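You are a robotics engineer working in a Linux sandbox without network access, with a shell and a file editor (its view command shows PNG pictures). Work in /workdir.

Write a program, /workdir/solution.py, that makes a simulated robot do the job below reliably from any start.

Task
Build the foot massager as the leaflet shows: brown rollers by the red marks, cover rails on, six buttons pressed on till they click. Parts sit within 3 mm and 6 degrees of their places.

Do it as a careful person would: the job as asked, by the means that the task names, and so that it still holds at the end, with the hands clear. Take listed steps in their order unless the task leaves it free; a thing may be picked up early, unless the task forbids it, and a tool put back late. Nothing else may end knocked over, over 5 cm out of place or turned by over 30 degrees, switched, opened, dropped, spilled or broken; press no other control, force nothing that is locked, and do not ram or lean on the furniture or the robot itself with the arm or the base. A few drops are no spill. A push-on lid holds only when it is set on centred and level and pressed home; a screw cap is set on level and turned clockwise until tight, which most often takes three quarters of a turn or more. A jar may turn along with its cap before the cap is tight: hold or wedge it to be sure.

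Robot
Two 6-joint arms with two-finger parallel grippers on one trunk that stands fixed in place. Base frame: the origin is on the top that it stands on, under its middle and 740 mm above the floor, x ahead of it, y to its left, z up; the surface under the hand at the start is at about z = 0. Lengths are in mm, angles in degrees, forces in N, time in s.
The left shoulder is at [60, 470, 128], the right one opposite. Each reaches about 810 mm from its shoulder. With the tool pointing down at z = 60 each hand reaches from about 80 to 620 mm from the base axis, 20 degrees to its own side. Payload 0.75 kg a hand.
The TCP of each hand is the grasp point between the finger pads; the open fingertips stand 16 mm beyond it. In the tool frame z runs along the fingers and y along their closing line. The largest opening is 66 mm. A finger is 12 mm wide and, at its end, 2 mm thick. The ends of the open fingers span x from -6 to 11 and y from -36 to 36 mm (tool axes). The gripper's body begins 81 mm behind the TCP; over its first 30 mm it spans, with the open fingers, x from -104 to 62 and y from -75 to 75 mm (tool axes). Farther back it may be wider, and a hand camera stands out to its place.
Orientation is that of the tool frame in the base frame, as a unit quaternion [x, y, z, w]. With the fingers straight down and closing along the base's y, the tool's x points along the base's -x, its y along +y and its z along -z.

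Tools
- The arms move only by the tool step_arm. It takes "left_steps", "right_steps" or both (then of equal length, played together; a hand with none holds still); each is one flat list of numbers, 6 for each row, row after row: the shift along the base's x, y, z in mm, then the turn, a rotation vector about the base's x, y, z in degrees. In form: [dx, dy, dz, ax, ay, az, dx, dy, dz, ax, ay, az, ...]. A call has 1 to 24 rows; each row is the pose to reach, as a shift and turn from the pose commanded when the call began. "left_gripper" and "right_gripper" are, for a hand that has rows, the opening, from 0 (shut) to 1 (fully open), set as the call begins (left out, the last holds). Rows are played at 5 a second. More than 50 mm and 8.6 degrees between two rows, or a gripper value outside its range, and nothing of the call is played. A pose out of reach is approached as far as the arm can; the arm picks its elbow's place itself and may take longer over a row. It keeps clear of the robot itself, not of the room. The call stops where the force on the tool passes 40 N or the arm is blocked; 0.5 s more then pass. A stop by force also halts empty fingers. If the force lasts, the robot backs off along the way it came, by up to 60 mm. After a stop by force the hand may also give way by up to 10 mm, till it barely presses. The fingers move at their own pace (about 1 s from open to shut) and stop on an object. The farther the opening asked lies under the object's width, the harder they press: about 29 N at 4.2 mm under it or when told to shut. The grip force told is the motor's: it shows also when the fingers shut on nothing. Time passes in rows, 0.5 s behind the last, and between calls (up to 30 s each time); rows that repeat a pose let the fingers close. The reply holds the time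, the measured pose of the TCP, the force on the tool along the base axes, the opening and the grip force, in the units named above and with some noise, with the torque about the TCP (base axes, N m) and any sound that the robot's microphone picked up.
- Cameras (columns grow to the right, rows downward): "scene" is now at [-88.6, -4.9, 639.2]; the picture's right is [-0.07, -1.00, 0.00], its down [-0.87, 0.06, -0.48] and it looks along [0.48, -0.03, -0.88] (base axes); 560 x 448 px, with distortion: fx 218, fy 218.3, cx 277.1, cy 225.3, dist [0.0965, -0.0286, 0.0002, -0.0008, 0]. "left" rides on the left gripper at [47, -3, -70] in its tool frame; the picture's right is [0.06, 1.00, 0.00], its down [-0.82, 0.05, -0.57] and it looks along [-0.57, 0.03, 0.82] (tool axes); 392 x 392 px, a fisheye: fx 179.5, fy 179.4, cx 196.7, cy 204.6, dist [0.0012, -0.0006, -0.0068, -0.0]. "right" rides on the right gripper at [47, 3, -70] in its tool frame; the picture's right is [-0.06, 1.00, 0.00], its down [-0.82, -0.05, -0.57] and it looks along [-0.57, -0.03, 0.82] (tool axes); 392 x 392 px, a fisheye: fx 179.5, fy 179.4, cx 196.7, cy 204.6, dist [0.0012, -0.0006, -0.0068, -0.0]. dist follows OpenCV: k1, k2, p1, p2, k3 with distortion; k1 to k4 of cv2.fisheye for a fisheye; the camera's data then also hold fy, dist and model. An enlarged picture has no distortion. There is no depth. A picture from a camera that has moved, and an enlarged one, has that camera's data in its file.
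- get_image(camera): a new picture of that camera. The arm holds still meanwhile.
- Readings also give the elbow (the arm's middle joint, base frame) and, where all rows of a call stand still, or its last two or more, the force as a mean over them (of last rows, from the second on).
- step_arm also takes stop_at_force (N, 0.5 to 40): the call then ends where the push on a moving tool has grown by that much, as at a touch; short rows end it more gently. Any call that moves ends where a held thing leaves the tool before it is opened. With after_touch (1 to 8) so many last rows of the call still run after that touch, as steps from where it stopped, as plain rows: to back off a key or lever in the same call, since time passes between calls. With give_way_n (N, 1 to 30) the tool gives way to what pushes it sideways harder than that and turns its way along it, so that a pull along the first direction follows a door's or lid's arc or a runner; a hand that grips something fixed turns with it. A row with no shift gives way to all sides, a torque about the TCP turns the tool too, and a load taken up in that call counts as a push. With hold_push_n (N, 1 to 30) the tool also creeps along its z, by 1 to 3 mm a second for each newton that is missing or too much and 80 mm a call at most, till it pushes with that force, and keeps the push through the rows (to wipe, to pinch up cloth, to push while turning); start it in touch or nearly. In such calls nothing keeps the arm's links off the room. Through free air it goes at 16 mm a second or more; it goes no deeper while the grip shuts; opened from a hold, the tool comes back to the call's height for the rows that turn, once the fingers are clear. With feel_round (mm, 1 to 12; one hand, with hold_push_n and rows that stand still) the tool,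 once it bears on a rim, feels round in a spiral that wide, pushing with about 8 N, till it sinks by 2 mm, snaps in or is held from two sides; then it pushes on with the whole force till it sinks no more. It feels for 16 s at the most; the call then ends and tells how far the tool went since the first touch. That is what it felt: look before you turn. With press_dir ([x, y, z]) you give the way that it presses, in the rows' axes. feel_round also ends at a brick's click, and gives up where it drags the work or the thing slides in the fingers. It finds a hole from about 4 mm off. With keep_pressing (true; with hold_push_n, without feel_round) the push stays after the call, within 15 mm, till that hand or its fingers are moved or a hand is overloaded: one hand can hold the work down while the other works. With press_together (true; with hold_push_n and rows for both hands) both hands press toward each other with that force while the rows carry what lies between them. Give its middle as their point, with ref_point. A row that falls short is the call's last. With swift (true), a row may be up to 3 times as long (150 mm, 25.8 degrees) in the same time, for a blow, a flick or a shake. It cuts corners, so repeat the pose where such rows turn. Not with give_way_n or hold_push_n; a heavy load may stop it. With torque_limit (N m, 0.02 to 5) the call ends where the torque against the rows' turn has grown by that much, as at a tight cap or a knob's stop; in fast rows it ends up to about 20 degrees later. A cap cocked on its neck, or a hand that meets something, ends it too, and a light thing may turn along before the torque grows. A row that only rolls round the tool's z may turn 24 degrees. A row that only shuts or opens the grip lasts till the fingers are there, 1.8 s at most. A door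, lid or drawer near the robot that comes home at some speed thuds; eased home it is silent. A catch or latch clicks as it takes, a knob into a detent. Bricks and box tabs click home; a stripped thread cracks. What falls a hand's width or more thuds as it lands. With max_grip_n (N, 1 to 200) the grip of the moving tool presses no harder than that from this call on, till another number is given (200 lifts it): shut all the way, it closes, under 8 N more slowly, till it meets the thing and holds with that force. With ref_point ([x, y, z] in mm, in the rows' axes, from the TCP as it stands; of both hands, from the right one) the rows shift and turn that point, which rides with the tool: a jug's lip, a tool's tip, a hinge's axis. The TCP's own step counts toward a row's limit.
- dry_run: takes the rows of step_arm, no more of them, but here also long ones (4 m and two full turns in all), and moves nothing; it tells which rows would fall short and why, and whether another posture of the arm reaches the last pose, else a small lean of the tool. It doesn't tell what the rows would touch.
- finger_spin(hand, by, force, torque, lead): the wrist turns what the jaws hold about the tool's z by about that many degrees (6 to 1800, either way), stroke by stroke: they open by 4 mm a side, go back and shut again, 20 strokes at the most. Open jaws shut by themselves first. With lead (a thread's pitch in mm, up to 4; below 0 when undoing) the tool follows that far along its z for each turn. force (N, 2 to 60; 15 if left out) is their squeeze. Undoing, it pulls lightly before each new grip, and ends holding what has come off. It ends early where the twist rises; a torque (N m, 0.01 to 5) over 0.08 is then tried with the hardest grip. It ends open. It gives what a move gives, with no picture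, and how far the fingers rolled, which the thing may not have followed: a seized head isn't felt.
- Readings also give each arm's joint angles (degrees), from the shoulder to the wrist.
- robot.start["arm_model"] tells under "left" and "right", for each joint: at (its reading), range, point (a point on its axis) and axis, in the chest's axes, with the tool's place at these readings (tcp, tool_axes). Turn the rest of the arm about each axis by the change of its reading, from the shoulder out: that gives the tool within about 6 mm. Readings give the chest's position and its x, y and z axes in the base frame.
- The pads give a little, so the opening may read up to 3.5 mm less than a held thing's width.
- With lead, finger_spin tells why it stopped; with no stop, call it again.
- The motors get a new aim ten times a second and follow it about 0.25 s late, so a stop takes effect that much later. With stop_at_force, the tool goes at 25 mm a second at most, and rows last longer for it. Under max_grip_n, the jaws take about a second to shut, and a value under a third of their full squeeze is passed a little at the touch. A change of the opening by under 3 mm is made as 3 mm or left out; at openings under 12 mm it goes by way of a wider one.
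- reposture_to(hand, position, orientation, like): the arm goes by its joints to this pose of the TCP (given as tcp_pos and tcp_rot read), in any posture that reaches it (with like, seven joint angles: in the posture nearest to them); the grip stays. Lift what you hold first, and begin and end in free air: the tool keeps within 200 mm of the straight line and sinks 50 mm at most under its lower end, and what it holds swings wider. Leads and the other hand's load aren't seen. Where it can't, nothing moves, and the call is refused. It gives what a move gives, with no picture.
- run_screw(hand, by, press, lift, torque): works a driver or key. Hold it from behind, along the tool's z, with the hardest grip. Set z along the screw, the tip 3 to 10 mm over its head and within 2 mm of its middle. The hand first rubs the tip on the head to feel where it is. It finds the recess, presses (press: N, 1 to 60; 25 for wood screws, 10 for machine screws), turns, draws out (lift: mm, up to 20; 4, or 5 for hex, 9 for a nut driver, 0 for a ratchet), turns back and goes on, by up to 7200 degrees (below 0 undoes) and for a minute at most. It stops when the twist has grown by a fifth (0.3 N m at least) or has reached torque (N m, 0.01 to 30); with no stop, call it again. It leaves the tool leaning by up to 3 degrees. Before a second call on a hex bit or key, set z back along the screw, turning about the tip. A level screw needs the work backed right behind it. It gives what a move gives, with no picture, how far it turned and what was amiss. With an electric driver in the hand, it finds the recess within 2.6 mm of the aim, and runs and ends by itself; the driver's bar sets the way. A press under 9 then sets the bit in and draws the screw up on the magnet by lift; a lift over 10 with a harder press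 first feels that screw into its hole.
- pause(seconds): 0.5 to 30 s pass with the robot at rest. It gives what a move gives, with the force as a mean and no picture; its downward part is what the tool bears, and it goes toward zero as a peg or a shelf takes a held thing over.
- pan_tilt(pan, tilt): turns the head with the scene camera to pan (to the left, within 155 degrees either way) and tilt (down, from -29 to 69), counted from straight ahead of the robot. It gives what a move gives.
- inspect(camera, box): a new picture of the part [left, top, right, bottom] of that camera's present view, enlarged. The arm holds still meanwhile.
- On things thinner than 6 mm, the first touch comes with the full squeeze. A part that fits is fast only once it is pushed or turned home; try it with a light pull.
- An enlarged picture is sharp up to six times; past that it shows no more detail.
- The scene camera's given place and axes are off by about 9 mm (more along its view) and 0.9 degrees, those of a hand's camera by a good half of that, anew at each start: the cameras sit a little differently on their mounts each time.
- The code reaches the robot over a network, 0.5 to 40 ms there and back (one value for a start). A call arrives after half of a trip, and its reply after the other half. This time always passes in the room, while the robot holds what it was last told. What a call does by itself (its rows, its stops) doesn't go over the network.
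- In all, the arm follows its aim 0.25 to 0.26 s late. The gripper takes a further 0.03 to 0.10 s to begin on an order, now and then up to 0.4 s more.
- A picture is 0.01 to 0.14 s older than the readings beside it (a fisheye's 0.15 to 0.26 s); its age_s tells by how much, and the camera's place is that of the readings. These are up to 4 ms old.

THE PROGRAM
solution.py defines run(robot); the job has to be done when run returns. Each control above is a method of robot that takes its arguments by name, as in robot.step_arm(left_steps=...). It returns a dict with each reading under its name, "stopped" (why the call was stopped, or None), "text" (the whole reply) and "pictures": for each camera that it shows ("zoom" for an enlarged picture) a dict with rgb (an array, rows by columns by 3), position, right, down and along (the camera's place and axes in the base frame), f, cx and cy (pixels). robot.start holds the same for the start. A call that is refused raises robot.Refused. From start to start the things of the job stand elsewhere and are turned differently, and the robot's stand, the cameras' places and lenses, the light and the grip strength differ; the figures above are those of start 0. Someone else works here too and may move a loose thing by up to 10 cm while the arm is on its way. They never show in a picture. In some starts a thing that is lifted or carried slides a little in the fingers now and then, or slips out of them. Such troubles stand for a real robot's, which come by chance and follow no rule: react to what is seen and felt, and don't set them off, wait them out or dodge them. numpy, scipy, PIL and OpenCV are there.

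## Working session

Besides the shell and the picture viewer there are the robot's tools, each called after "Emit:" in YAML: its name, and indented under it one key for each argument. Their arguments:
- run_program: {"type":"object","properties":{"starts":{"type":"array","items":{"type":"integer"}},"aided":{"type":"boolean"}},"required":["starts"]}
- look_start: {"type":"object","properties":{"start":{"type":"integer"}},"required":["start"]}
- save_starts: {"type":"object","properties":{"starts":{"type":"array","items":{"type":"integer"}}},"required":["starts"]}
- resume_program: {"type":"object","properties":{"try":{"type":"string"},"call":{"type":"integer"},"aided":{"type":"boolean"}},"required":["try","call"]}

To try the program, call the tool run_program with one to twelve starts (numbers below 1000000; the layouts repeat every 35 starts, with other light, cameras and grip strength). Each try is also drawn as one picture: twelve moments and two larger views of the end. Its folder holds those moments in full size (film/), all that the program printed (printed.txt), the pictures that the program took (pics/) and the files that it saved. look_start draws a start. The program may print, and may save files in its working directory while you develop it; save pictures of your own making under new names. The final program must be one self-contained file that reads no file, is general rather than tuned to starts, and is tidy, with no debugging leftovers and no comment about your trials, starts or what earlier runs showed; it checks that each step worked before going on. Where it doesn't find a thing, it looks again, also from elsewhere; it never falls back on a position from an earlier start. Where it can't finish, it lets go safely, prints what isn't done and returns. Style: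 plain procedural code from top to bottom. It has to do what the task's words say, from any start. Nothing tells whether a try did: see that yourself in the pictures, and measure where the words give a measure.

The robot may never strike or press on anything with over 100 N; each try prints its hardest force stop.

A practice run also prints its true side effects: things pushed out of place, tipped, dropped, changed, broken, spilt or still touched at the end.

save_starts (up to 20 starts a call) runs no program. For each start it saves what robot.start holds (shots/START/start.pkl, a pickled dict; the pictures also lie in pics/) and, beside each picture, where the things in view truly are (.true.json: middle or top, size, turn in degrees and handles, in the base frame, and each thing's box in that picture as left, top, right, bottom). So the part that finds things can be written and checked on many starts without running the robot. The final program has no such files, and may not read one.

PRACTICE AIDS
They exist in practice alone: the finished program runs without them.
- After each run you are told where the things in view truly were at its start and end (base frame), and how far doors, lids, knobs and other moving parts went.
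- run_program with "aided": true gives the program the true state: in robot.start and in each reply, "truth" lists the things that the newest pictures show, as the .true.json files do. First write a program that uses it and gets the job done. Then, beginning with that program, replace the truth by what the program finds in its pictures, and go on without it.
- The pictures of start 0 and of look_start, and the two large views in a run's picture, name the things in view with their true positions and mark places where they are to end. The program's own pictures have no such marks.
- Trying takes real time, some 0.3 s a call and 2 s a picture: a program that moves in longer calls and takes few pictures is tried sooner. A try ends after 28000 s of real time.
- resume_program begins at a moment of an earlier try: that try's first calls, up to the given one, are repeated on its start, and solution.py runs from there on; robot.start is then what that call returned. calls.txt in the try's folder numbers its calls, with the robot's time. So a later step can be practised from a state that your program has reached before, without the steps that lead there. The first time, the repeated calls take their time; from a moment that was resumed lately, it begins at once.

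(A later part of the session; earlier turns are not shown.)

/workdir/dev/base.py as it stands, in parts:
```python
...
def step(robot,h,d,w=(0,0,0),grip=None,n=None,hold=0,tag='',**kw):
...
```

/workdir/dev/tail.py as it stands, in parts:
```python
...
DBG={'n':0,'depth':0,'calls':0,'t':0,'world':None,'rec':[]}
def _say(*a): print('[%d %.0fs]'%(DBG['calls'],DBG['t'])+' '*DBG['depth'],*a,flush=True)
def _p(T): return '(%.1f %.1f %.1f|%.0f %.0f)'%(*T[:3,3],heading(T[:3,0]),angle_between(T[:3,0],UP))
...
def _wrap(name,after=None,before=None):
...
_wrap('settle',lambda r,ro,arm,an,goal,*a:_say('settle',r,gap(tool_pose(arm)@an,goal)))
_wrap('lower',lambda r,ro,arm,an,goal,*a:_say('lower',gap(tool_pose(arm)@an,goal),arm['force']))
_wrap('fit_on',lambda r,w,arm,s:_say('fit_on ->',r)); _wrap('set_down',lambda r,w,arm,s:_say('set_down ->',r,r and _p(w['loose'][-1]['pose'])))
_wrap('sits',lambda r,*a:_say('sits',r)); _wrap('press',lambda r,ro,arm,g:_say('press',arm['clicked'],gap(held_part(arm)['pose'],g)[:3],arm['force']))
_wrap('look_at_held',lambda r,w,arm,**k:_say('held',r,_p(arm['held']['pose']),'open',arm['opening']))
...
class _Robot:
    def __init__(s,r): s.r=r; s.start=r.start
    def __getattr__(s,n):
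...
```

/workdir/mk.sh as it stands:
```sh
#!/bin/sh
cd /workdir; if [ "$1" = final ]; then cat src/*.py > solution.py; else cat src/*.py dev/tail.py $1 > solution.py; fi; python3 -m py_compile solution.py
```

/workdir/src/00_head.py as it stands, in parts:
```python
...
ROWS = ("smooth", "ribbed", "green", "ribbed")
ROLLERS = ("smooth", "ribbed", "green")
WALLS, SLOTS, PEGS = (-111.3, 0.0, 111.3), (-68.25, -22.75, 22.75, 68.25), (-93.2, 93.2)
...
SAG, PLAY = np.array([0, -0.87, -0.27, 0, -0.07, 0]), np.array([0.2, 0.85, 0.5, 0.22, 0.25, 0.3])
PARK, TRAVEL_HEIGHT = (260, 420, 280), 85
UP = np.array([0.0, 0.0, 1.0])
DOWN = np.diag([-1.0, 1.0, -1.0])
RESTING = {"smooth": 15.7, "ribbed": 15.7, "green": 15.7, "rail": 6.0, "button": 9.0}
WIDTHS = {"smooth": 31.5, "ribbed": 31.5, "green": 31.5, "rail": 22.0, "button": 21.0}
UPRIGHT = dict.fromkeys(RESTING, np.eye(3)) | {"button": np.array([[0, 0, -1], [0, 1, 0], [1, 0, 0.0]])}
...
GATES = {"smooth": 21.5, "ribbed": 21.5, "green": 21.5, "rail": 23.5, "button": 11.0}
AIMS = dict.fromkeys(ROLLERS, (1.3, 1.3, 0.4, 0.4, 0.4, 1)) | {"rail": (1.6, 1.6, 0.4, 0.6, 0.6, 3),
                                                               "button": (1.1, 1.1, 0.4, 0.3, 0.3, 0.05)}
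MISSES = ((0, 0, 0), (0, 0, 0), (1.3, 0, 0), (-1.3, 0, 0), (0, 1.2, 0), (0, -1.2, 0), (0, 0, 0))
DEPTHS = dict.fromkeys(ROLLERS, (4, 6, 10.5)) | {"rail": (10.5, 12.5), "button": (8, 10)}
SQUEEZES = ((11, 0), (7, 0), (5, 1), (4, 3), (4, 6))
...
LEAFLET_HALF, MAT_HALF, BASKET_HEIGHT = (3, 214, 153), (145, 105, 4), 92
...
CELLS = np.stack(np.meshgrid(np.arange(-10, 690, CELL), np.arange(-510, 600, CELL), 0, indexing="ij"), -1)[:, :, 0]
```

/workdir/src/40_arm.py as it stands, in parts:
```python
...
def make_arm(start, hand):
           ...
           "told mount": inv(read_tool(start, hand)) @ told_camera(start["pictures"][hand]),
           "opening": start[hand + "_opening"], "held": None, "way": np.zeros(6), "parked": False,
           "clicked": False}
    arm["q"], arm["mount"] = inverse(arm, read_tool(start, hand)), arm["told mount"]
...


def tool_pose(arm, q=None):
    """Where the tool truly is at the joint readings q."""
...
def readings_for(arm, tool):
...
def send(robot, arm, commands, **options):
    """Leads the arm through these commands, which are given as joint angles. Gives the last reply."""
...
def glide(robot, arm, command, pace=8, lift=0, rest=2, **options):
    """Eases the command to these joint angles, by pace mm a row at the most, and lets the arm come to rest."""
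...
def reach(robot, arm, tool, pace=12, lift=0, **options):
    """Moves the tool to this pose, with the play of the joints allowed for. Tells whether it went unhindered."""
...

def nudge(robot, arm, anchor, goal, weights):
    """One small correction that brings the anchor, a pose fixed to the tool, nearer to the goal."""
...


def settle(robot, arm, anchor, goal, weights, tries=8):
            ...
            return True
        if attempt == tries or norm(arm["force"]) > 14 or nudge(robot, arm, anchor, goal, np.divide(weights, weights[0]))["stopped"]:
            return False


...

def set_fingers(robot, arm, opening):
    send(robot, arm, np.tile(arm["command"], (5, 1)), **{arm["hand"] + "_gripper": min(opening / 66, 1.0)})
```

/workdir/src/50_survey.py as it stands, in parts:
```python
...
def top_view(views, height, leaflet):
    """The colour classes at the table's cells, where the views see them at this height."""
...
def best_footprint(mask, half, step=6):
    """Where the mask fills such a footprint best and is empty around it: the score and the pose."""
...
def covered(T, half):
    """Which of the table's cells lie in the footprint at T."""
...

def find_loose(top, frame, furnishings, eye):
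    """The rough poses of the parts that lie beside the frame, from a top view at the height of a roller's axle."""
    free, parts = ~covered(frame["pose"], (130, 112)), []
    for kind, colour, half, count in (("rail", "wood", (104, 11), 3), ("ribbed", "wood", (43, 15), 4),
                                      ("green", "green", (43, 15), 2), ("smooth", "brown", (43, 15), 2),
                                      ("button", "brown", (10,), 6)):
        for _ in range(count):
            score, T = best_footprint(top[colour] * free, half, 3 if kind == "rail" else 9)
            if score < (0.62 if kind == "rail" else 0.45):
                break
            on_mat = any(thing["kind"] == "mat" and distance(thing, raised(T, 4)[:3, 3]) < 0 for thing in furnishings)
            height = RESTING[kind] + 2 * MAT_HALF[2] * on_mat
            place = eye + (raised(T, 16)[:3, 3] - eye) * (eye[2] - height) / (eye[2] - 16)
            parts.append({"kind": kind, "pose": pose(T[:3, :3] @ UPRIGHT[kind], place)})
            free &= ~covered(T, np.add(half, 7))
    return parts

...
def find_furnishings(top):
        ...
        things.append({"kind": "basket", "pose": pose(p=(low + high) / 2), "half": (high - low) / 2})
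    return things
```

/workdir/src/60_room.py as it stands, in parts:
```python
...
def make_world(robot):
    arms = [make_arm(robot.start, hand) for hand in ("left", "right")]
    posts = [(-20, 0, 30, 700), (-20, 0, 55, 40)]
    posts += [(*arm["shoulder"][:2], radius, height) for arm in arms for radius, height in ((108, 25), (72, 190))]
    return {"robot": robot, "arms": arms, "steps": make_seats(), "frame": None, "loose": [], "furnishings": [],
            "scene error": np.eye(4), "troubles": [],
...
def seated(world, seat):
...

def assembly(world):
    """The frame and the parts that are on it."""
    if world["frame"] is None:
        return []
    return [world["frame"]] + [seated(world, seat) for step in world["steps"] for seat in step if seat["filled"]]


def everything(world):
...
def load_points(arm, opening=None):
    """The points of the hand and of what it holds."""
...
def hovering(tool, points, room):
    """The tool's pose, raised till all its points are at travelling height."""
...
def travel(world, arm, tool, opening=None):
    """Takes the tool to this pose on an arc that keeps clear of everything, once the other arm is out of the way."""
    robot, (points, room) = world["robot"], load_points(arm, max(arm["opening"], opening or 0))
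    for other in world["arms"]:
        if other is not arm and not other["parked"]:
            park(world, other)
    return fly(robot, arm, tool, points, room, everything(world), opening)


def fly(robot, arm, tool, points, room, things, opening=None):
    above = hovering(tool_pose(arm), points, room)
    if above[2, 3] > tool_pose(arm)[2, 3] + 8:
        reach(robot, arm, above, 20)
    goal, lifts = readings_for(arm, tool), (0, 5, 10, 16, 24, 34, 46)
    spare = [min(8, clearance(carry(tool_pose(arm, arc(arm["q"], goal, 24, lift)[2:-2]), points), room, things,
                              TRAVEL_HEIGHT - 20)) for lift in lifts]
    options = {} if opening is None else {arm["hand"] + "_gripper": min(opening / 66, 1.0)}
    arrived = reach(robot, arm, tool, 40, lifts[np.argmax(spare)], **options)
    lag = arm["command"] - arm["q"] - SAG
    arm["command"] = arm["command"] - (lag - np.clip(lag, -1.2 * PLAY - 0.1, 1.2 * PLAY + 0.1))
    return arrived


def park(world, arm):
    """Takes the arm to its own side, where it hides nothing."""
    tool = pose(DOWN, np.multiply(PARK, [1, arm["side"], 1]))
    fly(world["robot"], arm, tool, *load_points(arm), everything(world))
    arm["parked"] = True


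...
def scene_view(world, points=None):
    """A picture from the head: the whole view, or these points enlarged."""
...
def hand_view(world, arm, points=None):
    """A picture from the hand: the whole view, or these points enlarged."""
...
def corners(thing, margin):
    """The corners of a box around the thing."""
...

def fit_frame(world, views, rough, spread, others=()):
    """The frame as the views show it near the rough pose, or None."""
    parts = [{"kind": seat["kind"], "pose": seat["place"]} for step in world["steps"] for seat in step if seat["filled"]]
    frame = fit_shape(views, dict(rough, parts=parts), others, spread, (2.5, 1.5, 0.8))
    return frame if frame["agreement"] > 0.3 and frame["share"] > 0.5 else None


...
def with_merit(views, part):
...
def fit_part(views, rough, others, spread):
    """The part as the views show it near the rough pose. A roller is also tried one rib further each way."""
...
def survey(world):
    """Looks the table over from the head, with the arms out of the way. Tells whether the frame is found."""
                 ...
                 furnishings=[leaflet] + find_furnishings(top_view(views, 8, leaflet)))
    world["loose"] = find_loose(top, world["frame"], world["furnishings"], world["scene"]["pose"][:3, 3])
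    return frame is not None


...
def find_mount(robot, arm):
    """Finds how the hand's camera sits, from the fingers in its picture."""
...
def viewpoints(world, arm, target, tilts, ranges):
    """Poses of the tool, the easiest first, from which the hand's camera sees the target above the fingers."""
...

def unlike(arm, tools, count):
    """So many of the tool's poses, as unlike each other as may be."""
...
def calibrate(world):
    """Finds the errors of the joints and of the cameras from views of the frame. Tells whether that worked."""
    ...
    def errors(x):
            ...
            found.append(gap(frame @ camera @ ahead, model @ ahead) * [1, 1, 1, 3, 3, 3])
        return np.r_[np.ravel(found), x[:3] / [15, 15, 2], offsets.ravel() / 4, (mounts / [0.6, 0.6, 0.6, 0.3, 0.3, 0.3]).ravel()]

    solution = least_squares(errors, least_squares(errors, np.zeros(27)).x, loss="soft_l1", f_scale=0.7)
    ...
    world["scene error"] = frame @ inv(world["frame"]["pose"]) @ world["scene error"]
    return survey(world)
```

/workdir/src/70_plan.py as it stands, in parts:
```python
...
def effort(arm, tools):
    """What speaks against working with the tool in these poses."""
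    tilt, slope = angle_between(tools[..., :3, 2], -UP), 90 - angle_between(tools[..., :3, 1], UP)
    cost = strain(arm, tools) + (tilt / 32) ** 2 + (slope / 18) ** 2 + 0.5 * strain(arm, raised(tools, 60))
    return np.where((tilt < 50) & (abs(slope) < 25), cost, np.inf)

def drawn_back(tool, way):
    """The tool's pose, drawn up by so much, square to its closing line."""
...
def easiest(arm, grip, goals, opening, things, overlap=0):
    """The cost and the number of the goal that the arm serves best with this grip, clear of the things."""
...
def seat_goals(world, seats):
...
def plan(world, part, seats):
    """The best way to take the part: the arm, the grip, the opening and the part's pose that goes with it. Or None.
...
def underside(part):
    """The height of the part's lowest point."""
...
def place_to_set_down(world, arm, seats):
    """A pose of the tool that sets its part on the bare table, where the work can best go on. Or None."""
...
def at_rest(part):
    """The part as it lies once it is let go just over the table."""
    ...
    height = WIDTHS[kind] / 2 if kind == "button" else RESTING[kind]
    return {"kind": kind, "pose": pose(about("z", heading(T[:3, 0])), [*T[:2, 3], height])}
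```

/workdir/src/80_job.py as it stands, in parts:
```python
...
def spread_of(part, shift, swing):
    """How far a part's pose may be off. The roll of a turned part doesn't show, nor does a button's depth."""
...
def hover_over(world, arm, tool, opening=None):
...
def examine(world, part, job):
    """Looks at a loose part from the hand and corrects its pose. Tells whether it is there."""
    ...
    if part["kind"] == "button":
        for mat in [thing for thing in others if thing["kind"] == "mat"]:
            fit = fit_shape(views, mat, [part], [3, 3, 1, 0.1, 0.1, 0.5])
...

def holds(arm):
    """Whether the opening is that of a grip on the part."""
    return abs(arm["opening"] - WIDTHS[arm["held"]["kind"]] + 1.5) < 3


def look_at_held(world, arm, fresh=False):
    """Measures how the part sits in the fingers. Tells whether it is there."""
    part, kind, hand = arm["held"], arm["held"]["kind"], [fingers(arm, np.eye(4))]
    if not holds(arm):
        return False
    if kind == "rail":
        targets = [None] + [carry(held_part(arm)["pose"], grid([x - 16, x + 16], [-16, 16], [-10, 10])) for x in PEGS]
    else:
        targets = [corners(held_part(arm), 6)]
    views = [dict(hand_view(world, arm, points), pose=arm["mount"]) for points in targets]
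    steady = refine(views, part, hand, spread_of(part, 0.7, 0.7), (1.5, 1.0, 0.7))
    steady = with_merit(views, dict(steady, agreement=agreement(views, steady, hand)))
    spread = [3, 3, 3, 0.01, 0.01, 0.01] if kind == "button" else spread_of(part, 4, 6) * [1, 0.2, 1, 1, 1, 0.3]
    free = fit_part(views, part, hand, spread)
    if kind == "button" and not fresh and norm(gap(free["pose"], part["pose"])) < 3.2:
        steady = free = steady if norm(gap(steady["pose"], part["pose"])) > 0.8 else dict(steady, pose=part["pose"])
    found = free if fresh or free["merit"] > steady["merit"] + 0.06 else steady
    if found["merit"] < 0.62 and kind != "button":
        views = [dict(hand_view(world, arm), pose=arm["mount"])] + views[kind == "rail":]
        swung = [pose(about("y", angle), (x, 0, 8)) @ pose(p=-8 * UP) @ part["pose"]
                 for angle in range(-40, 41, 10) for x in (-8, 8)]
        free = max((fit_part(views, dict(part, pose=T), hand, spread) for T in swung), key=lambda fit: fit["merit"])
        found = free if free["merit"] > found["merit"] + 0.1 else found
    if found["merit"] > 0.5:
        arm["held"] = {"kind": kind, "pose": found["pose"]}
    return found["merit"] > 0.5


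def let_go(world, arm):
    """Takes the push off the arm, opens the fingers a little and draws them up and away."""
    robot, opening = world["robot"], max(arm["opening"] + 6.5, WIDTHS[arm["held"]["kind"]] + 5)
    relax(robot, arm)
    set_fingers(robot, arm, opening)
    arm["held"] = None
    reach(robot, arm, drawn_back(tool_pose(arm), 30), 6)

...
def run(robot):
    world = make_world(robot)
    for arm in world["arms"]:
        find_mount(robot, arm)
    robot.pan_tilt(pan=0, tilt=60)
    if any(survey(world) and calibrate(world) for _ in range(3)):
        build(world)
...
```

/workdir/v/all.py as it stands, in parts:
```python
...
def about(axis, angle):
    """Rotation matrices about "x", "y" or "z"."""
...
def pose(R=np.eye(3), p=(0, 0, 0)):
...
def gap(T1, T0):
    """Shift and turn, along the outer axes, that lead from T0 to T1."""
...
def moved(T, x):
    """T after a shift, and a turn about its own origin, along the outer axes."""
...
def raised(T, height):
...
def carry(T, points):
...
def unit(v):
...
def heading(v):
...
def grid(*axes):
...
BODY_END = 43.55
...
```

```bash
cd /workdir && python3 - <<'EOF'
def sub(p,pairs):
    s=open(p).read()
    for a,b in pairs:
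        assert s.count(a)==1,(p,a,s.count(a))
        s=s.replace(a,b)
    open(p,'w').write(s)

sub('src/00_head.py',[
('''"button": (8, 10)}''','''"button": (10, 11.5)}'''),
('''AIMS = dict''','''GUIDED = dict.fromkeys(ROLLERS, 9.0) | {"rail": 18.0}
ENTERED = dict.fromkeys(ROLLERS, 10.0) | {"rail": 16.0, "button": 4.5}
RECOGNISED = dict.fromkeys(ROLLERS, 0.33) | {"rail": 0.5, "button": 0.75}
AIMS = dict'''),
('''PARK, TRAVEL''','''HEAD_POSES = ((0, 60), (0, 60), (8, 56), (-8, 64))
PARK, TRAVEL'''),
])

sub('src/40_arm.py',[
('''"opening": start[hand + "_opening"], "held": None, "way": np.zeros(6), "parked": False,
           "clicked": False}''','''"opening": start[hand + "_opening"], "held": None, "way": np.zeros(6), "force": np.zeros(3),
           "parked": False, "clicked": False, "failed": []}'''),
('''def nudge(robot''','''def attain(robot, arm, tool, pace=12, lift=0, **options):
    """As reach, for a pose in free air. Tells whether the tool is there.

    A free arm lags by no more than its play. A wider gap is an error in the tally of commands, and is put right."""
    for attempt in range(3):
        if not reach(robot, arm, tool, pace, 0 if attempt else lift, **options) or norm(arm["force"]) > 20:
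            return False
        arm["command"] = arm["q"] + SAG + np.clip(arm["command"] - arm["q"] - SAG, -1.2 * PLAY - 0.1, 1.2 * PLAY + 0.1)
        if norm(gap(tool, tool_pose(arm))) < 6:
            return True
    return False


def nudge(robot'''),
('''        if attempt == tries or norm(arm["force"]) > 14 or nudge(robot, arm, anchor, goal, np.divide(weights, weights[0]))["stopped"]:
            return False
''','''        if attempt == tries or norm(arm["force"]) > 14:
            break
        if nudge(robot, arm, anchor, goal, np.divide(weights, weights[0]))["stopped"]:
            break
    return False
'''),
('''def set_fingers(''','''def bear_down(robot, arm, push, rows, **options):
    """Pushes straight down with so many newtons, and then eases off."""
    send(robot, arm, np.tile(arm["command"], (rows, 1)), hold_push_n=push, press_dir=[0, 0, -1], **options)
    lowest = tool_pose(arm)
    for _ in range(8):
        if arm["force"][2] < 8 or tool_pose(arm)[2, 3] > lowest[2, 3] + 1.5:
            break
        glide(robot, arm, readings_for(arm, raised(tool_pose(arm), 3)) + SAG, 6)
        arm["command"] = arm["q"] + SAG


def set_fingers('''),
])

sub('src/50_survey.py',[
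('''def find_loose(top, frame, furnishings, eye):
    """The rough poses of the parts that lie beside the frame, from a top view at the height of a roller's axle."""
    free, parts = ~covered(frame["pose"], (130, 112)), []
''','''def in_sight(eye, things):
    """Which of the table's cells, at the height of a roller's axle, the eye sees past the things."""
    return ~hidden((CELLS + 16 * UP)[::2, ::2].reshape(-1, 3), eye, things, 3).reshape(CELLS[::2, ::2].shape[:2]).repeat(2, 0).repeat(2, 1)


def find_loose(top, free, supports, eye):
    """The rough poses of the parts in the free cells of a top view at the height of a roller's axle."""
    parts = []
'''),
('''            on_mat = any(thing["kind"] == "mat" and distance(thing, raised(T, 4)[:3, 3]) < 0 for thing in furnishings)
            height = RESTING[kind] + 2 * MAT_HALF[2] * on_mat
            place = eye + (raised(T, 16)[:3, 3] - eye) * (eye[2] - height) / (eye[2] - 16)
            parts.append({"kind": kind, "pose": pose(T[:3, :3] @ UPRIGHT[kind], place)})
            free &= ~covered(T, np.add(half, 7))
''','''            heights = np.arange(70, -1, -2)[:, None]
            places = eye + (raised(T, 16)[:3, 3] - eye) * (eye[2] - heights - RESTING[kind]) / (eye[2] - 16)
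            borne = np.any([distance(thing, places - (RESTING[kind] + 1) * UP) < 0 for thing in supports], 0)
            place = places[np.argmax(borne | (heights[:, 0] == 0))]
            parts.append({"kind": kind, "pose": pose(T[:3, :3] @ UPRIGHT[kind], place)})
            free = free & ~covered(T, np.add(half, 7))
'''),
])
EOF
python3 -c "
import sys; sys.path.insert(0,'dev')
from lib import *
print(CELLS.shape)"; cat dev/p2.py; cat dev/s3.py | head -40
```

```text
(280, 444, 3)
exec(open('/workdir/dev/lib.py').read())
import json
class Rb: pass
KIND={'smo':'smooth','rib':'ribbed','kno':'green','cov':'rail','woo':'button'}
def scene_view(w,p=None): return w['scene']
_tv=top_view
for n in map(int,sys.argv[1:]):
    S=pickle.load(open(f'shots/{n}/start.pkl','rb')); rb=Rb(); rb.start=S
    W=make_world(rb); p=S['pictures']['scene']; v=make_view(p,told_camera(p)); L=find_leaflet(v); W['scene']=v
    W['leaflet']=L; W['furnishings']=[L]+find_furnishings(_tv([v],8,L))
    top_view=lambda *a:{k:np.zeros(CELLS.shape[:2],np.float32) for k in('wood','brown','green')}
    T=json.load(open(f'shots/{n}/pics/000_scene.true.json')); T=T if isinstance(T,list) else T['things']
    for t in T:
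        c=np.array(t['centre'])
        if 'frame' in t['name']: W['frame']={'kind':'frame','pose':pose(about('z',t['yaw']),c*[1,1,0])}; continue
        k=KIND[t['name'][:3]]
        R=about('z',t['yaw']+90*(k=='rail'))@UPRIGHT[k]
        if k=='button' and t['tilt']>60: R=about('z',t['yaw'])@about('y',t['tilt']-90)
        W['loose'].append({'kind':k,'pose':pose(R,c+[0,0,.7*(k in ROLLERS)]),'flat':t['tilt'] in(0,90,180,179)})
    out=[];t0=time.time()
    for step in W['steps']:
        for it in range(30):
            seats=[s for s in step if not s['filled']]
            parts=[p for p in W['loose'] if p['kind']==step[0]['kind']]
            if not seats or not parts: break
            jobs=[(plan(W,p,seats),p) for p in parts]; 
            if not any(j for j,p in jobs): out.append('NOPLAN %s %s'%(parts[0]['kind'],parts[0]['pose'][:3,3])); W['loose']=[x for x in W['loose'] if x is not parts[0]]; continue
            j,p=min([x for x in jobs if x[0]],key=lambda x:x[0]['cost']); a=j['arm']; W['loose']=[x for x in W['loose'] if x is not p]
            tight=j['opening']-WIDTHS[p['kind']]-1
            out.append(p['kind'][:2]+('' if tight==11 else '[T%d c%.0f %s]'%(tight,j['cost'],p['pose'][:2,3]))+('' if j['direct'] else '*'))
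            if j['direct']:
                goals=seat_goals(W,seats); _,k=easiest(a,j['grip'],goals,WIDTHS[p['kind']]+5,everything(W)); seats[k*len(seats)//len(goals)]['filled']=True
            else:
                a['held']=dict(kind=p['kind'],pose=j['grip']); Tl=place_to_set_down(W,a,seats)
                if Tl is None: out.append('NOPLACE')
                else: W['loose'].append(at_rest(held_part(a,Tl)))
                a['held']=None
    print(n,' '.join(out),'%.0fs'%(time.time()-t0),flush=True)
from lib import *
D=pickle.load(open('v/cal.pkl','rb')); ims=[]
for s in (4,5,12,26,27,31):
    P=pics(f'009_start{s}'); sc=[p for t,c,p,S,r in P if t=='scene'][0]; L=find_leaflet(make_view(sc,told_camera(sc)))
    world=dict(steps=make_seats()); out=[]
    for t,c,p,S,r in [x for x in P if x[0]=='cal'][::2]:
        v=make_view(p,told_camera(p)); rough=find_frame(top_view([v],16,L))
        fg=dict(kind='fingers',pose=read_tool(S,c),opening=66)
        f=rough and fit_frame(world,[v],rough,[6,6,10,3,3,2],[fg])
        out.append('R' if not rough else 'F' if not f else '%.2f/%.2f/%.0f'%(f['agreement'],f['share'],norm(f['pose'][:3,3]-D[s][1][:3,3])))
        if not f or f['share']<.6: ims.append(draw(v,[f or rough] if rough else [],1))
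    print(s,*out)
cv2.imwrite('v/a.png',montage(ims[:20],5))
```

```bash
cd /workdir && cat > /tmp/sub.py <<'EOF'
def sub(p,pairs):
    s=open('/workdir/'+p).read()
    for a,b in pairs:
        assert s.count(a)==1,(p,a,s.count(a))
        s=s.replace(a,b)
    open('/workdir/'+p,'w').write(s)
EOF
python3 - <<'EOF'
import sys; sys.path.insert(0,'/tmp')
from sub import sub
sub('src/50_survey.py',[
('''    return ~hidden((CELLS + 16 * UP)[::2, ::2].reshape(-1, 3), eye, things, 3).reshape(CELLS[::2, ::2].shape[:2]).repeat(2, 0).repeat(2, 1)
''','''    cells = CELLS[::2, ::2] + 16 * UP
    return ~hidden(cells.reshape(-1, 3), eye, things, 3).reshape(cells.shape[:2]).repeat(2, 0).repeat(2, 1)
'''),
('''def find_loose(top, free, supports, eye):''','''def find_loose(top, free, supports, eye, kinds=tuple(RESTING)):'''),
('''        for _ in range(count):
            score, T = best_footprint(top[colour] * free''','''        for _ in range(count * (kind in kinds)):
            score, T = best_footprint(top[colour] * free'''),
('''    return things
''','''    return things


'''),
])
sub('src/60_room.py',[
('''    posts = [(-20, 0, 30, 700), (-20, 0, 55, 40)]
    posts += [(*arm["shoulder"][:2], radius, height) for arm in arms for radius, height in ((108, 25), (72, 190))]
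''','''    posts = [(-20, 0, 40, 700), (-20, 0, 63, 150)]
    posts += [(*arm["shoulder"][:2], radius, height) for arm in arms for radius, height in ((112, 135), (92, 250))]
'''),
('''def assembly(world):
    """The frame and the parts that are on it."""
    if world["frame"] is None:
        return []
    return [world["frame"]] + [seated(world, seat) for step in world["steps"] for seat in step if seat["filled"]]
''','''def all_seats(world, filled):
    return [seat for step in world["steps"] for seat in step if seat["filled"] == filled]


def assembly(world):
    """The frame and the parts that are on it."""
    return [] if world["frame"] is None else [world["frame"]] + [seated(world, seat) for seat in all_seats(world, True)]


def mats(world):
    return [thing for thing in world["furnishings"] if thing["kind"] == "mat"]
'''),
('''    robot, (points, room) = world["robot"], load_points(arm, max(arm["opening"], opening or 0))
    for other in world["arms"]:
        if other is not arm and not other["parked"]:
            park(world, other)
    return fly(robot, arm, tool, points, room, everything(world), opening)


def fly(robot, arm, tool, points, room, things, opening=None):
    above = hovering(tool_pose(arm), points, room)
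    if above[2, 3] > tool_pose(arm)[2, 3] + 8:
        reach(robot, arm, above, 20)
''','''    for other in world["arms"]:
        if other is not arm:
            park(world, other)
    return fly(world, arm, tool, opening)


def fly(world, arm, tool, opening=None):
    robot, things = world["robot"], everything(world)
    points, room = load_points(arm, max(arm["opening"], opening or 0))
    above = hovering(tool_pose(arm), points, room)
    if above[2, 3] > tool_pose(arm)[2, 3] + 8:
        attain(robot, arm, above, 20)
'''),
('''    arrived = reach(robot, arm, tool, 40, lifts[np.argmax(spare)], **options)
    lag = arm["command"] - arm["q"] - SAG
    arm["command"] = arm["command"] - (lag - np.clip(lag, -1.2 * PLAY - 0.1, 1.2 * PLAY + 0.1))
    return arrived
''','''    return attain(robot, arm, tool, 40, lifts[np.argmax(spare)], **options)
'''),
('''    tool = pose(DOWN, np.multiply(PARK, [1, arm["side"], 1]))
    fly(world["robot"], arm, tool, *load_points(arm), everything(world))
    arm["parked"] = True
''','''    tool = pose(DOWN, np.multiply(PARK, [1, arm["side"], 1]))
    arm["parked"] = arm["parked"] or fly(world, arm, tool) or fly(world, arm, tool)
'''),
('''def fit_frame(world, views, rough, spread, others=()):
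    """The frame as the views show it near the rough pose, or None."""
    parts = [{"kind": seat["kind"], "pose": seat["place"]} for step in world["steps"] for seat in step if seat["filled"]]
    frame = fit_shape(views, dict(rough, parts=parts), others, spread, (2.5, 1.5, 0.8))
    return frame if frame["agreement"] > 0.3 and frame["share"] > 0.5 else None
''','''def close_views(world, arm, part, margin):
    """Enlarged pictures of a part from the hand; of a rail, one for each end."""
    if part["kind"] != "rail":
        return [hand_view(world, arm, corners(part, margin))]
    box = grid(*[(-1, 1)] * 3) * np.add((10, 10, 4), margin)
    return [hand_view(world, arm, carry(part["pose"], box + [x, 0, 0])) for x in PEGS]


def fit_frame(world, views, rough, spread, others=()):
    """The frame as the views show it near the rough pose, or None."""
    parts = [{"kind": seat["kind"], "pose": seat["place"]} for seat in all_seats(world, True)]
    frame = fit_shape(views, dict(rough, parts=parts), others, spread, (2.5, 1.5, 0.8, 0.6))
    return frame if frame["agreement"] > 0.3 and frame["share"] > 0.42 else None


def look_at_frame(world, arm, seat, shift):
    """Measures from the hand where the frame stands, most closely at this seat. Tells whether it is where it was."""
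    others, T = [fingers(arm)] + ([held_part(arm)] if arm["held"] else []), world["frame"]["pose"]
    views = [hand_view(world, arm)] + close_views(world, arm, seated(world, seat), 14)
    level = {"kind": "frame", "pose": pose(about("z", heading(T[:3, 0])), T[:3, 3] * [1, 1, 0])}
    frame = fit_frame(world, views, level, [shift, shift, 0.7, 0.2, 0.2, shift / 2], others)
    if frame is None or frame["agreement"] < 0.45 or norm(gap(frame["pose"], level["pose"])) > 9:
        return False
    world["frame"] = frame
    return True
'''),
('''    for arm in world["arms"]:
        if not arm["parked"]:
            park(world, arm)
''','''    for arm in world["arms"]:
        park(world, arm)
'''),
('''    world["loose"] = find_loose(top, world["frame"], world["furnishings"], world["scene"]["pose"][:3, 3])
    return frame is not None
''','''    eye = world["scene"]["pose"][:3, 3]
    parts = find_loose(top, in_sight(eye, assembly(world)) & ~covered(rough["pose"], (130, 112)), mats(world), eye)
    world["loose"] = parts + [part for part in world["loose"] if part.get("sought") and is_new(part, parts)]
    return frame is not None


def is_new(part, parts):
    """Whether none of the parts is this one, seen before."""
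    return all(other["kind"] != part["kind"] or norm((other["pose"] - part["pose"])[:2, 3]) > 18 for other in parts)
'''),
('''def unlike(arm''','''def visit(world, target):
    """Takes the nearest arm that can to where its camera sees the target. Gives that arm, or None."""
    for arm in sorted(world["arms"], key=lambda arm: norm(arm["shoulder"] - target)):
        for tool in viewpoints(world, arm, target, (-20, 0, 20), (190, 240))[:1]:
            if travel(world, arm, tool):
                return arm
    return None


def unlike(arm'''),
('''        return np.r_[np.ravel(found), x[:3] / [15, 15, 2], offsets.ravel() / 4, (mounts / [0.6, 0.6, 0.6, 0.3, 0.3, 0.3]).ravel()]
''','''        unlikely = np.r_[x[:3] / [15, 15, 2], offsets.ravel() / 4, (mounts / np.repeat([0.6, 0.3], 3)).ravel()]
        return np.r_[np.ravel(found), unlikely]
'''),
('''    return survey(world)
''','''    return survey(world)


'''),
])
sub('src/70_plan.py',[
('''    return np.where((tilt < 50)''','''    for T in arm["failed"]:
        cost = cost + (norm((tools - T)[..., :3, :] * [50, 50, 50, 1], axis=(-2, -1)) < 18)
    return np.where((tilt < 50)'''),
('''    """What speaks against working with the tool in these poses."""''','''    """What speaks against working with the tool in these poses, also that it has failed in one like them."""'''),
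('''pose(about("z", heading(T[:3, 0])), [*T[:2, 3], height])}
''','''pose(about("z", heading(T[:3, 0])), [*T[:2, 3], height])}


'''),
])
s=open('src/80_job.py').read()
head=s[:s.index('def holds(arm):')]
head=head.replace('''        for mat in [thing for thing in others if thing["kind"] == "mat"]:''','''        for mat in mats(world):''')
new=head+'''def holds(arm):
    """Whether the opening is that of a grip on the part."""
    return abs(arm["opening"] - WIDTHS[arm["held"]["kind"]] + 1.5) < 3


def look_at_held(world, arm, fresh=False):
    """Measures how the part sits in the fingers. Tells whether it is there."""
    part, kind, hand = arm["held"], arm["held"]["kind"], [fingers(arm, np.eye(4))]
    if not holds(arm):
        return False
    views = ([hand_view(world, arm)] if kind == "rail" else []) + close_views(world, arm, held_part(arm), 6)
    views = [dict(view, pose=arm["mount"]) for view in views]
    steady = refine(views, part, hand, spread_of(part, 0.7, 0.7), (1.5, 1.0, 0.7))
    steady = with_merit(views, dict(steady, agreement=agreement(views, steady, hand)))
    spread = [3, 3, 3, 0.01, 0.01, 0.01] if kind == "button" else spread_of(part, 4, 6) * [1, 0.2, 1, 1, 1, 0.3]
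    free = fit_part(views, part, hand, spread)
    if kind == "button" and not fresh and norm(gap(free["pose"], part["pose"])) < 3.2:
        steady = free = steady if norm(gap(steady["pose"], part["pose"])) > 0.8 else dict(steady, pose=part["pose"])
    found = free if fresh or free["merit"] > steady["merit"] + 0.06 else steady
    if found["merit"] < 0.62 and kind != "button":
        views = [dict(hand_view(world, arm), pose=arm["mount"])] + views[kind == "rail":]
        swung = [pose(about("y", angle), (x, 0, 8)) @ pose(p=-8 * UP) @ part["pose"]
                 for angle in range(-40, 41, 10) for x in (-8, 8)]
        free = max((fit_part(views, dict(part, pose=T), hand, spread) for T in swung), key=lambda fit: fit["merit"])
        found = free if free["merit"] > found["merit"] + 0.1 else found
    if found["merit"] > 0.5:
        arm["held"] = {"kind": kind, "pose": found["pose"]}
    return found["merit"] > 0.5


def let_go(world, arm):
    """Takes the push off the arm, opens the fingers a little and draws them up and away."""
    robot, opening = world["robot"], max(arm["opening"] + 6.5, WIDTHS[arm["held"]["kind"]] + 5)
    relax(robot, arm)
    set_fingers(robot, arm, opening)
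    arm["held"] = None
    attain(robot, arm, drawn_back(tool_pose(arm), 30), 6)


def grasp(world, part, job):
    """Lowers the open fingers round the part, shuts them and lifts. Tells whether the hand then holds the part."""
    robot, arm, grip, target = world["robot"], job["arm"], job["grip"], dict(part, pose=job["pose"])
    others = [thing for thing in everything(world) if thing is not part]
    if not hover_over(world, arm, drawn_back(target["pose"] @ inv(grip), 30), job["opening"]):
        return False
    if not attain(robot, arm, drawn_back(target["pose"] @ inv(grip), 28)):
        return False
    view = hand_view(world, arm, corners(target, 8))
    target = fit_part([view], target, others + [fingers(arm)], spread_of(target, 2, 1.5))
    tool = target["pose"] @ inv(grip)
    if target["agreement"] < 0.55:
        return False
    if job["opening"] < WIDTHS[part["kind"]] + 10:
        settle(robot, arm, np.eye(4), drawn_back(tool, 16), [1, 1, 0.5, 0.5, 0.5, 0.5], 4)
    if not reach(robot, arm, drawn_back(tool, 3), 6):
        return False
    if not settle(robot, arm, grip, target["pose"], [0.8, 0.8, 0.8, 0.5, 0.5, 0.5], 4):
        relax(robot, arm)
    if norm(gap(tool, tool_pose(arm))[:3]) > 7:
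        return False
    arm["taken at"] = tool_pose(arm)
    set_fingers(robot, arm, 0)
    arm["held"] = {"kind": part["kind"], "pose": pose(grip[:3, :3], (inv(arm["taken at"]) @ target["pose"])[:3, 3])}
    arm["held"]["pose"][1, 3] = 0
    if holds(arm):
        reach(robot, arm, drawn_back(arm["taken at"], 30), 8)
        if look_at_held(world, arm, fresh=True):
            return True
        if arm["opening"] > 8:
            reach(robot, arm, raised(arm["taken at"], 2), 6)
    let_go(world, arm)
    return False


def take(world, part, seats):
    """Picks the part up. Gives the job that it was taken for, or None where that failed."""
    job = plan(world, part, seats)
    job = job and examine(world, part, job) and plan(world, part, seats)
    if job and grasp(world, part, job):
        world["loose"] = [thing for thing in world["loose"] if thing is not part]
        return job
    if job:
        job["arm"]["failed"].append(job["pose"] @ inv(job["grip"]))
    return None


# ---------------------------------------------------------------- putting a part down

def lower(robot, arm, goal, step, guided=-np.inf):
    """Lowers the held part to the goal, or till it bears on something. Gives the height that is left.

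    Below the height at which its seat guides it, it is no longer steered sideways, so that it doesn't jam."""
    anchor, heights, pushes = arm["held"]["pose"], [], []
    weights = np.array([1, 1, 1, 0.5, 0.5, 0.1 if arm["held"]["kind"] == "button" else 0.7])
    for _ in range(30):
        here = tool_pose(arm) @ anchor
        heights.append(here[2, 3] - goal[2, 3])
        pushes.append(arm["force"][2])
        stalled = len(heights) > 6 and heights[-7] - heights[-1] < 1.5
        bears = len(heights) > 1 and heights[-2] - heights[-1] < 1 and pushes[-1] > pushes[0] + 7
        if heights[-1] < 0.7 or stalled or bears or not holds(arm):
            break
        aim = goal if heights[-1] > guided else raised(here, -heights[-1])
        if nudge(robot, arm, anchor, raised(aim, max(heights[-1] - step, -0.4)), weights)["stopped"]:
            break
    return held_part(arm)["pose"][2, 3] - goal[2, 3]


def set_down(world, arm, seats):
    """Sets the held part on the table, or else back where it was taken from. Tells whether it lies there."""
    robot = world["robot"]
    if arm["opening"] > 8:
        tool = place_to_set_down(world, arm, seats)
        hover_over(world, arm, arm["taken at"] if tool is None else tool)
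        look_at_held(world, arm)
    if arm["opening"] <= 8:
        arm["held"] = None
        return False
    goal = (arm["taken at"] if tool is None else tool) @ arm["held"]["pose"]
    height = 0.5 - underside(dict(arm["held"], pose=goal))
    goal = raised(goal, max(height, 0) if tool is None else height)
    reach(robot, arm, raised(goal, 8) @ inv(arm["held"]["pose"]))
    lies = lower(robot, arm, goal, 3) < 10 and holds(arm)
    world["loose"].append(at_rest(held_part(arm)))
    let_go(world, arm)
    return lies and tool is not None


def line_up(world, arm, seats):
    """Brings the held part just over one of the seats. Gives that seat and the part's goal, or None."""
    robot, kind = world["robot"], arm["held"]["kind"]
    for _ in range(4):
        goals, grip = seat_goals(world, seats), arm["held"]["pose"]
        _, k = easiest(arm, grip, goals, WIDTHS[kind] + 5, everything(world))
        if k is None:
            return None
        seat, place = seats[k * len(seats) // len(goals)], inv(world["frame"]["pose"]) @ goals[k]
        above = raised(goals[k], GATES[kind] + 4) @ inv(grip)
        if norm(gap(above, tool_pose(arm)) * [1, 1, 0, 1, 1, 1]) > 12:
            if not (hover_over(world, arm, above) and look_at_held(world, arm)):
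                return None
            if norm(gap(arm["held"]["pose"], grip)) > 8:
                continue
            if not look_at_frame(world, arm, seat, 4):
                survey(world)
                continue
        grip = arm["held"]["pose"]
        reach(robot, arm, raised(world["frame"]["pose"] @ place, GATES[kind] + 4) @ inv(grip), 8)
        if not look_at_held(world, arm):
            return None
        if not look_at_frame(world, arm, seat, 2):
            survey(world)
        elif norm(gap(arm["held"]["pose"], grip)) < 8:
            return seat, world["frame"]["pose"] @ place
    return None


def has_entered(world, arm, goal):
    """Whether the held part is so far into its seat, at both ends, that it may be let go."""
    kind, grip = arm["held"]["kind"], arm["held"]["pose"]
    if not look_at_held(world, arm) and (kind == "button" or not holds(arm)):
        return False
    ends = grid((-1, 1), [0], [0]) * {"rail": PEGS[1], "button": 0}.get(kind, BODY_END)
    off = carry(held_part(arm)["pose"], ends) - carry(goal, ends)
    if kind == "button" and (norm(gap(arm["held"]["pose"], grip)) > 2 or norm(off[0, :2]) > 3):
        return False
    return norm(off[:, :2], axis=1).max() < 4.5 and off[:, 2].max() < ENTERED[kind]


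def push_home(world, arm, seat):
    """Pushes a part that was just let go down into its seat, with the tips of the shut fingers."""
    robot, tool, (x0, x1, _, _) = world["robot"], tool_pose(arm), finger_section(0)
    tip = pose(p=[x0 + 1.5 if tool[2, 0] > 0 else x1 - 1.5, 0, FINGERTIP])
    top = pose(tool[:3, :3], raised(seated(world, seat)["pose"], RESTING[seat["kind"]])[:3, 3])
    set_fingers(robot, arm, 0)
    attain(robot, arm, raised(top, 20) @ inv(tip), 6)
    settle(robot, arm, tip, raised(top, 12), AIMS["button"])
    bear_down(robot, arm, 20 if seat["kind"] == "button" else 8, 20)
    attain(robot, arm, raised(tool_pose(arm), 30), 6)
    set_fingers(robot, arm, 40)


def shows_in_place(world, seat, views, others=()):
    """Whether the views show the part of this seat, which counts as empty so far, in its place."""
    part = seated(world, seat)
    found = fit_part(views, part, assembly(world) + list(others), spread_of(part, 2, 2) * [0.3, 1, 1, 1, 1, 1])
    off, sight = gap(found["pose"], part["pose"]), unit(part["pose"][:3, 3] - views[0]["pose"][:3, 3])
    return found["merit"] > RECOGNISED[seat["kind"]] and norm(np.cross(off[:3], sight)) < 3.5 and norm(off[3:]) < 5


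def sits(world, arm, seat):
    """Looks from the hand whether the seat's part is in its place."""
    views = close_views(world, arm, seated(world, seat), 12) + [hand_view(world, arm)] * (seat["kind"] == "rail")
    return shows_in_place(world, seat, views, [fingers(arm)])


def sits_at_second_look(world, seat):
    arm = visit(world, seated(world, seat)["pose"][:3, 3])
    return arm is not None and look_at_frame(world, arm, seat, 4) and sits(world, arm, seat)


def fit_on(world, arm, seats):
    """Puts the held part in one of the seats. Tells whether it sits there; if not, the hand may still hold it."""
    robot, kind = world["robot"], arm["held"]["kind"]
    for miss in MISSES[:4] if kind == "button" else MISSES:
        aim = line_up(world, arm, seats)
        if aim is None:
            return False
        seat, goal = aim
        shift = np.r_[about("z", heading(tool_pose(arm)[:3, 0])) @ miss, 0, 0, 0]
        settle(robot, arm, arm["held"]["pose"], raised(moved(goal, shift), GATES[kind]), AIMS[kind])
        arm["clicked"] = False
        if kind == "button":
            bear_down(robot, arm, 16, 2, feel_round=3)
        else:
            lower(robot, arm, moved(goal, shift), 4, GUIDED[kind])
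        left = held_part(arm)["pose"][2, 3] - goal[2, 3]
        if arm["clicked"] or has_entered(world, arm, goal):
            let_go(world, arm)
            if not arm["clicked"] if kind == "button" else kind == "rail" and left > 3 and not sits(world, arm, seat):
                push_home(world, arm, seat)
            seat["filled"] = arm["clicked"] or sits(world, arm, seat) or sits_at_second_look(world, seat)
            return seat["filled"]
        if not holds(arm):
            return False
        attain(robot, arm, raised(tool_pose(arm), GATES[kind] + 8 - left), 5)
        if kind == "button" and left < 5:
            break
    arm["failed"].append(goal @ inv(arm["held"]["pose"]))
    return False


# ---------------------------------------------------------------- the job

def troubles(world, part):
    """How often taking a part has failed at this place."""
    return sum(norm(place - part["pose"][:3, 3]) < 15 for place in world["troubles"])


def advance(world, seats):
    """Brings one part into one of the seats, or nearer to that. Tells whether all went as it should."""
    jobs = [(plan(world, part, seats), part) for part in world["loose"] if part["kind"] == seats[0]["kind"]]
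    jobs = [(job["cost"] + 4 * troubles(world, part) - 20 * part.get("sought", 0), part) for job, part in jobs if job]
    if not jobs:
        return False
    part = min(jobs, key=lambda pair: pair[0])[1]
    job = take(world, part, seats)
    if job is None:
        world["troubles"].append(part["pose"][:3, 3])
        part["sought"] = False
        return False
    arm = job["arm"]
    squarely = part["kind"] != "button" or abs(arm["opening"] - 19.5) < 1.1
    if job["direct"] and squarely and fit_on(world, arm, seats):
        return True
    return arm["held"] is not None and set_down(world, arm, seats)


def missing(world, kind):
    """Whether fewer loose parts of this kind are known than are still needed."""
    known = sum(part["kind"] == kind and troubles(world, part) < 3 for part in world["loose"])
    return known < sum(seat["kind"] == kind for seat in all_seats(world, False))


def askew(world, view, kind):
    """A roller or rail that the view shows in, or on top of, a seat that counts as empty; as a list."""
    family = ROLLERS if kind in ROLLERS else ("rail",) * (kind == "rail")
    seeds = [{"kind": kind, "pose": raised(seated(world, seat)["pose"], height)} for seat in all_seats(world, False)
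             if seat["kind"] in family for height in (2, 21 if kind == "rail" else 9)]
    fits = [fit_part([view], seed, assembly(world), spread_of(seed, 5, 6)) for seed in seeds]
    fits = [fit for fit in fits if fit["merit"] > 0.5 and fit["pose"][2, 3] > (38 if kind == "rail" else 24)]
    return sorted(fits, key=lambda fit: -fit["merit"])[:1]


def search(world, kind):
    """Looks for missing parts from the hands: on the frame, round it, and over the rest of the table."""
    frame = world["frame"]
    near = carry(frame["pose"], np.r_[[30 * UP], grid((-150, 150), (-130, 130), [0])])
    for number, target in enumerate(np.r_[near, grid((140, 500), (-330, 330), [0])]):
        arm = visit(world, target) if missing(world, kind) else None
        if arm is None:
            continue
        view, parts = hand_view(world, arm), []
        eye, free = view["pose"][:3, 3], covered(pose(p=target), (200,))
        if number == 0:
            parts = askew(world, hand_view(world, arm, corners(frame, 10)), kind)
        if kind in ("ribbed", "rail"):
            free &= in_sight(eye, assembly(world)) & ~covered(frame["pose"], (130, 112))
        else:
            free &= in_sight(eye, [part for part in assembly(world) if part["kind"] in ("smooth", "button", kind)])
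        parts += find_loose(top_view([view], 16, world["leaflet"]), free, mats(world) + assembly(world), eye)
        for part in parts:
            if part["kind"] == kind and troubles(world, part) < 3 and is_new(part, world["loose"]):
                world["loose"].append({"kind": kind, "pose": part["pose"], "sought": True})


def fill(world, step):
    """Fills the seats of one step. Tells whether that was done."""
    failures = 0
    for _ in range(10 + 8 * len(step)):
        seats = [seat for seat in step if not seat["filled"]]
        if not seats or failures > 10 + 2 * len(step):
            break
        if not advance(world, seats):
            failures += 1
            survey(world)
            search(world, step[0]["kind"])
    return all(seat["filled"] for seat in step)


def review(world):
    """Checks every part on the frame from the head, and from a hand where that leaves a doubt."""
    survey(world)
    view, frame = scene_view(world, corners(world["frame"], 10)), world["frame"]
    for seat in all_seats(world, True):
        seat["filled"], world["frame"] = False, frame
        seat["filled"] = shows_in_place(world, seat, [view]) or sits_at_second_look(world, seat)


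def build(world):
    """Puts on the rollers, the rails and the buttons, and checks each layer before the next one covers it."""
    for layer in (world["steps"][:-2], world["steps"][-2:-1], world["steps"][-1:]):
        for _ in range(3):
            if not all(fill(world, step) for step in layer):
                return
            review(world)
            if all(seat["filled"] for step in layer for seat in step):
                break
        else:
            return


def run(robot):
    world = make_world(robot)
    for arm in world["arms"]:
        find_mount(robot, arm)
    try:
        for pan, tilt in HEAD_POSES:
            robot.pan_tilt(pan=pan, tilt=tilt)
            if survey(world) and calibrate(world):
                build(world)
                break
    except robot.Refused as refusal:
        print("The robot refused a call:", refusal)
    for arm in world["arms"]:
        if arm["held"]:
            set_down(world, arm, [seat for seat in all_seats(world, False) if seat["kind"] == arm["held"]["kind"]])
        park(world, arm)
    left = [NAMES[seat["kind"]] for seat in all_seats(world, False)]
    print("Not done; these parts are not in their places: " + ", ".join(left) if left else "The massager is built.")
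'''
open('src/80_job.py','w').write(new)
sub('src/00_head.py',[('''ROLLERS = (''','''NAMES = {"smooth": "brown roller", "ribbed": "ribbed roller", "green": "green roller", "rail": "cover rail",
         "button": "button"}
ROLLERS = (''')])
sub('src/50_survey.py',[('''def find_loose(top, free, supports, eye, kinds=tuple(RESTING)):''','''def find_loose(top, free, supports, eye):'''),('range(count * (kind in kinds))','range(count)')])
sub('dev/tail.py',[
("""_wrap('lower',lambda r,ro,arm,an,goal,*a:_say('lower',gap(tool_pose(arm)@an,goal),arm['force']))""",
 """_wrap('lower',lambda r,ro,arm,goal,*a:_say('lower',gap(held_part(arm)['pose'],goal),arm['force']))
_wrap('has_entered',lambda r,w,arm,goal:_say('entered',r,gap(held_part(arm)['pose'],goal)))
_wrap('line_up',lambda r,w,arm,s:DBG.update(goal=r and r[1]) or (r is None and _say('line_up -> None')))
_wrap('attain',lambda r,ro,arm,tool,*a,**k:r or _say('attain -> False',gap(tool_pose(arm),tool),arm['force']))
_wrap('push_home',lambda r,w,arm,s:_say('PUSH HOME',s['kind'],arm['clicked'])); _wrap('sits_at_second_look',lambda r,w,s:_say('SECOND LOOK',s['kind'],r))
_wrap('visit',lambda r,w,t:_say('VISIT',t,r and r['hand'])); _wrap('review',lambda r,w:_say('review',len(all_seats(w,True))))
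_wrap('search',lambda r,w,k:[_say('SOUGHT',p['kind'],_p(p['pose'])) for p in w['loose'] if p.get('sought')])"""),
("""_wrap('press',lambda r,ro,arm,g:_say('press',arm['clicked'],gap(held_part(arm)['pose'],g)[:3],arm['force']))""",
 """_wrap('bear_down',lambda r,ro,arm,*a,**k:_say('press',arm['clicked'],gap(held_part(arm)['pose'],DBG['goal'])[:3] if arm['held'] else tool_pose(arm)[:3,3],arm['force']))"""),
("""s.start=r.start""","""s.start=r.start; s.Refused=r.Refused"""),
])
EOF
./mk.sh && export OMP_NUM_THREADS=1 && (python3 dev/p2.py $(seq 0 17) > /tmp/a.txt 2>&1 & python3 dev/p2.py $(seq 18 34) > /tmp/b.txt 2>&1; wait); cat /tmp/a.txt /tmp/b.txt | sed 's/  */ /g' | cut -c1-200
```

```text
0 sm sm ri ri gr gr ri ri ra ra ra[T7 c4 [298. 399.]] bu bu bu bu 3s
1 sm sm ri ri gr gr ri ri ra ra ra bu bu bu bu* bu 3s
2 sm sm ri ri gr gr* gr ri ri* ri ra ra ra bu bu bu bu 3s
3 sm sm ri ri gr gr ri ri ra ra ra bu bu bu bu 2s
4 sm sm* sm ri ri gr gr ri ri ra ra ra bu bu bu bu 2s
5 sm sm ri ri gr gr ri ri ra ra ra bu bu bu* bu bu* bu 3s
6 sm sm ri ri gr gr ri ri* ri ra ra ra bu bu bu bu 3s
7 sm sm ri ri gr gr ri ri ra ra ra bu bu bu bu 2s
8 sm sm ri ri gr gr ri ri* ri ra ra ra[T5 c11 [370. 394.]]* ra bu bu bu bu* bu 4s
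9 sm sm ri ri gr gr ri* ri ri* ri ra ra ra bu bu bu bu 3s
10 sm sm ri ri gr gr ri ri* ri ra ra ra bu bu bu bu 3s
11 sm sm ri ri gr gr ri ri ra ra ra bu bu bu bu 2s
12 sm sm ri ri gr gr ri ri ra ra ra bu bu bu bu 2s
13 sm sm ri ri gr gr ri ri ra ra ra[T4 c13 [370. 404.]] bu bu bu bu 2s
14 sm sm ri ri gr gr ri ri ra ra ra bu bu bu bu 2s
15 sm sm ri ri gr gr ri ri ra ra ra bu bu bu bu 2s
16 sm sm ri ri gr gr ri ri ra ra ra bu bu bu* bu* bu bu* bu* bu 5s
17 sm sm ri ri gr gr ri ri ra ra ra bu bu bu bu 2s
18 sm sm ri ri gr gr ri ri ra ra ra[T5 c8 [338. 406.]] bu bu bu bu 3s
19 sm sm ri ri gr gr ri ri ra ra ra bu bu bu* bu bu[T5 c12 [ 162. -389.]] 8s
20 sm sm ri ri gr gr ri ri ra ra ra bu bu bu bu 2s
21 sm sm ri ri gr gr ri ri ra ra ra bu bu bu bu* bu 2s
22 sm sm ri ri gr gr ri ri ra ra ra bu bu bu bu 2s
23 sm sm ri ri gr gr* gr ri* ri ri* ri ra ra ra bu bu bu bu* bu* bu 5s
24 sm sm ri ri gr gr ri ri ra ra ra[T4 c13 [335. 406.]] bu bu bu bu* bu* bu 5s
25 sm sm ri ri gr gr* gr ri* ri ri* ri ra ra ra* ra bu bu bu bu 4s
26 sm sm ri ri gr gr ri ri ra ra ra bu bu bu bu* bu* bu 3s
27 sm sm ri ri gr gr ri ri ra ra ra bu bu bu bu 2s
28 sm sm ri ri gr gr ri ri ra ra ra bu bu bu bu 2s
29 sm sm ri ri gr gr ri ri ra ra ra bu bu bu bu 2s
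30 sm sm* sm ri ri gr gr ri ri ra ra ra* ra bu bu bu bu 2s
31 sm sm ri ri gr gr ri ri ra ra ra bu* bu bu* bu* bu bu* bu* bu bu[T5 c13 [ 145. -371.]] 14s
32 sm sm ri ri gr gr ri ri ra ra ra bu bu bu* bu bu* bu* bu 3s
33 sm sm ri ri gr gr ri ri ra ra ra bu bu bu bu 2s
34 sm sm* sm ri ri gr gr ri ri ra ra ra bu bu bu bu 2s
```

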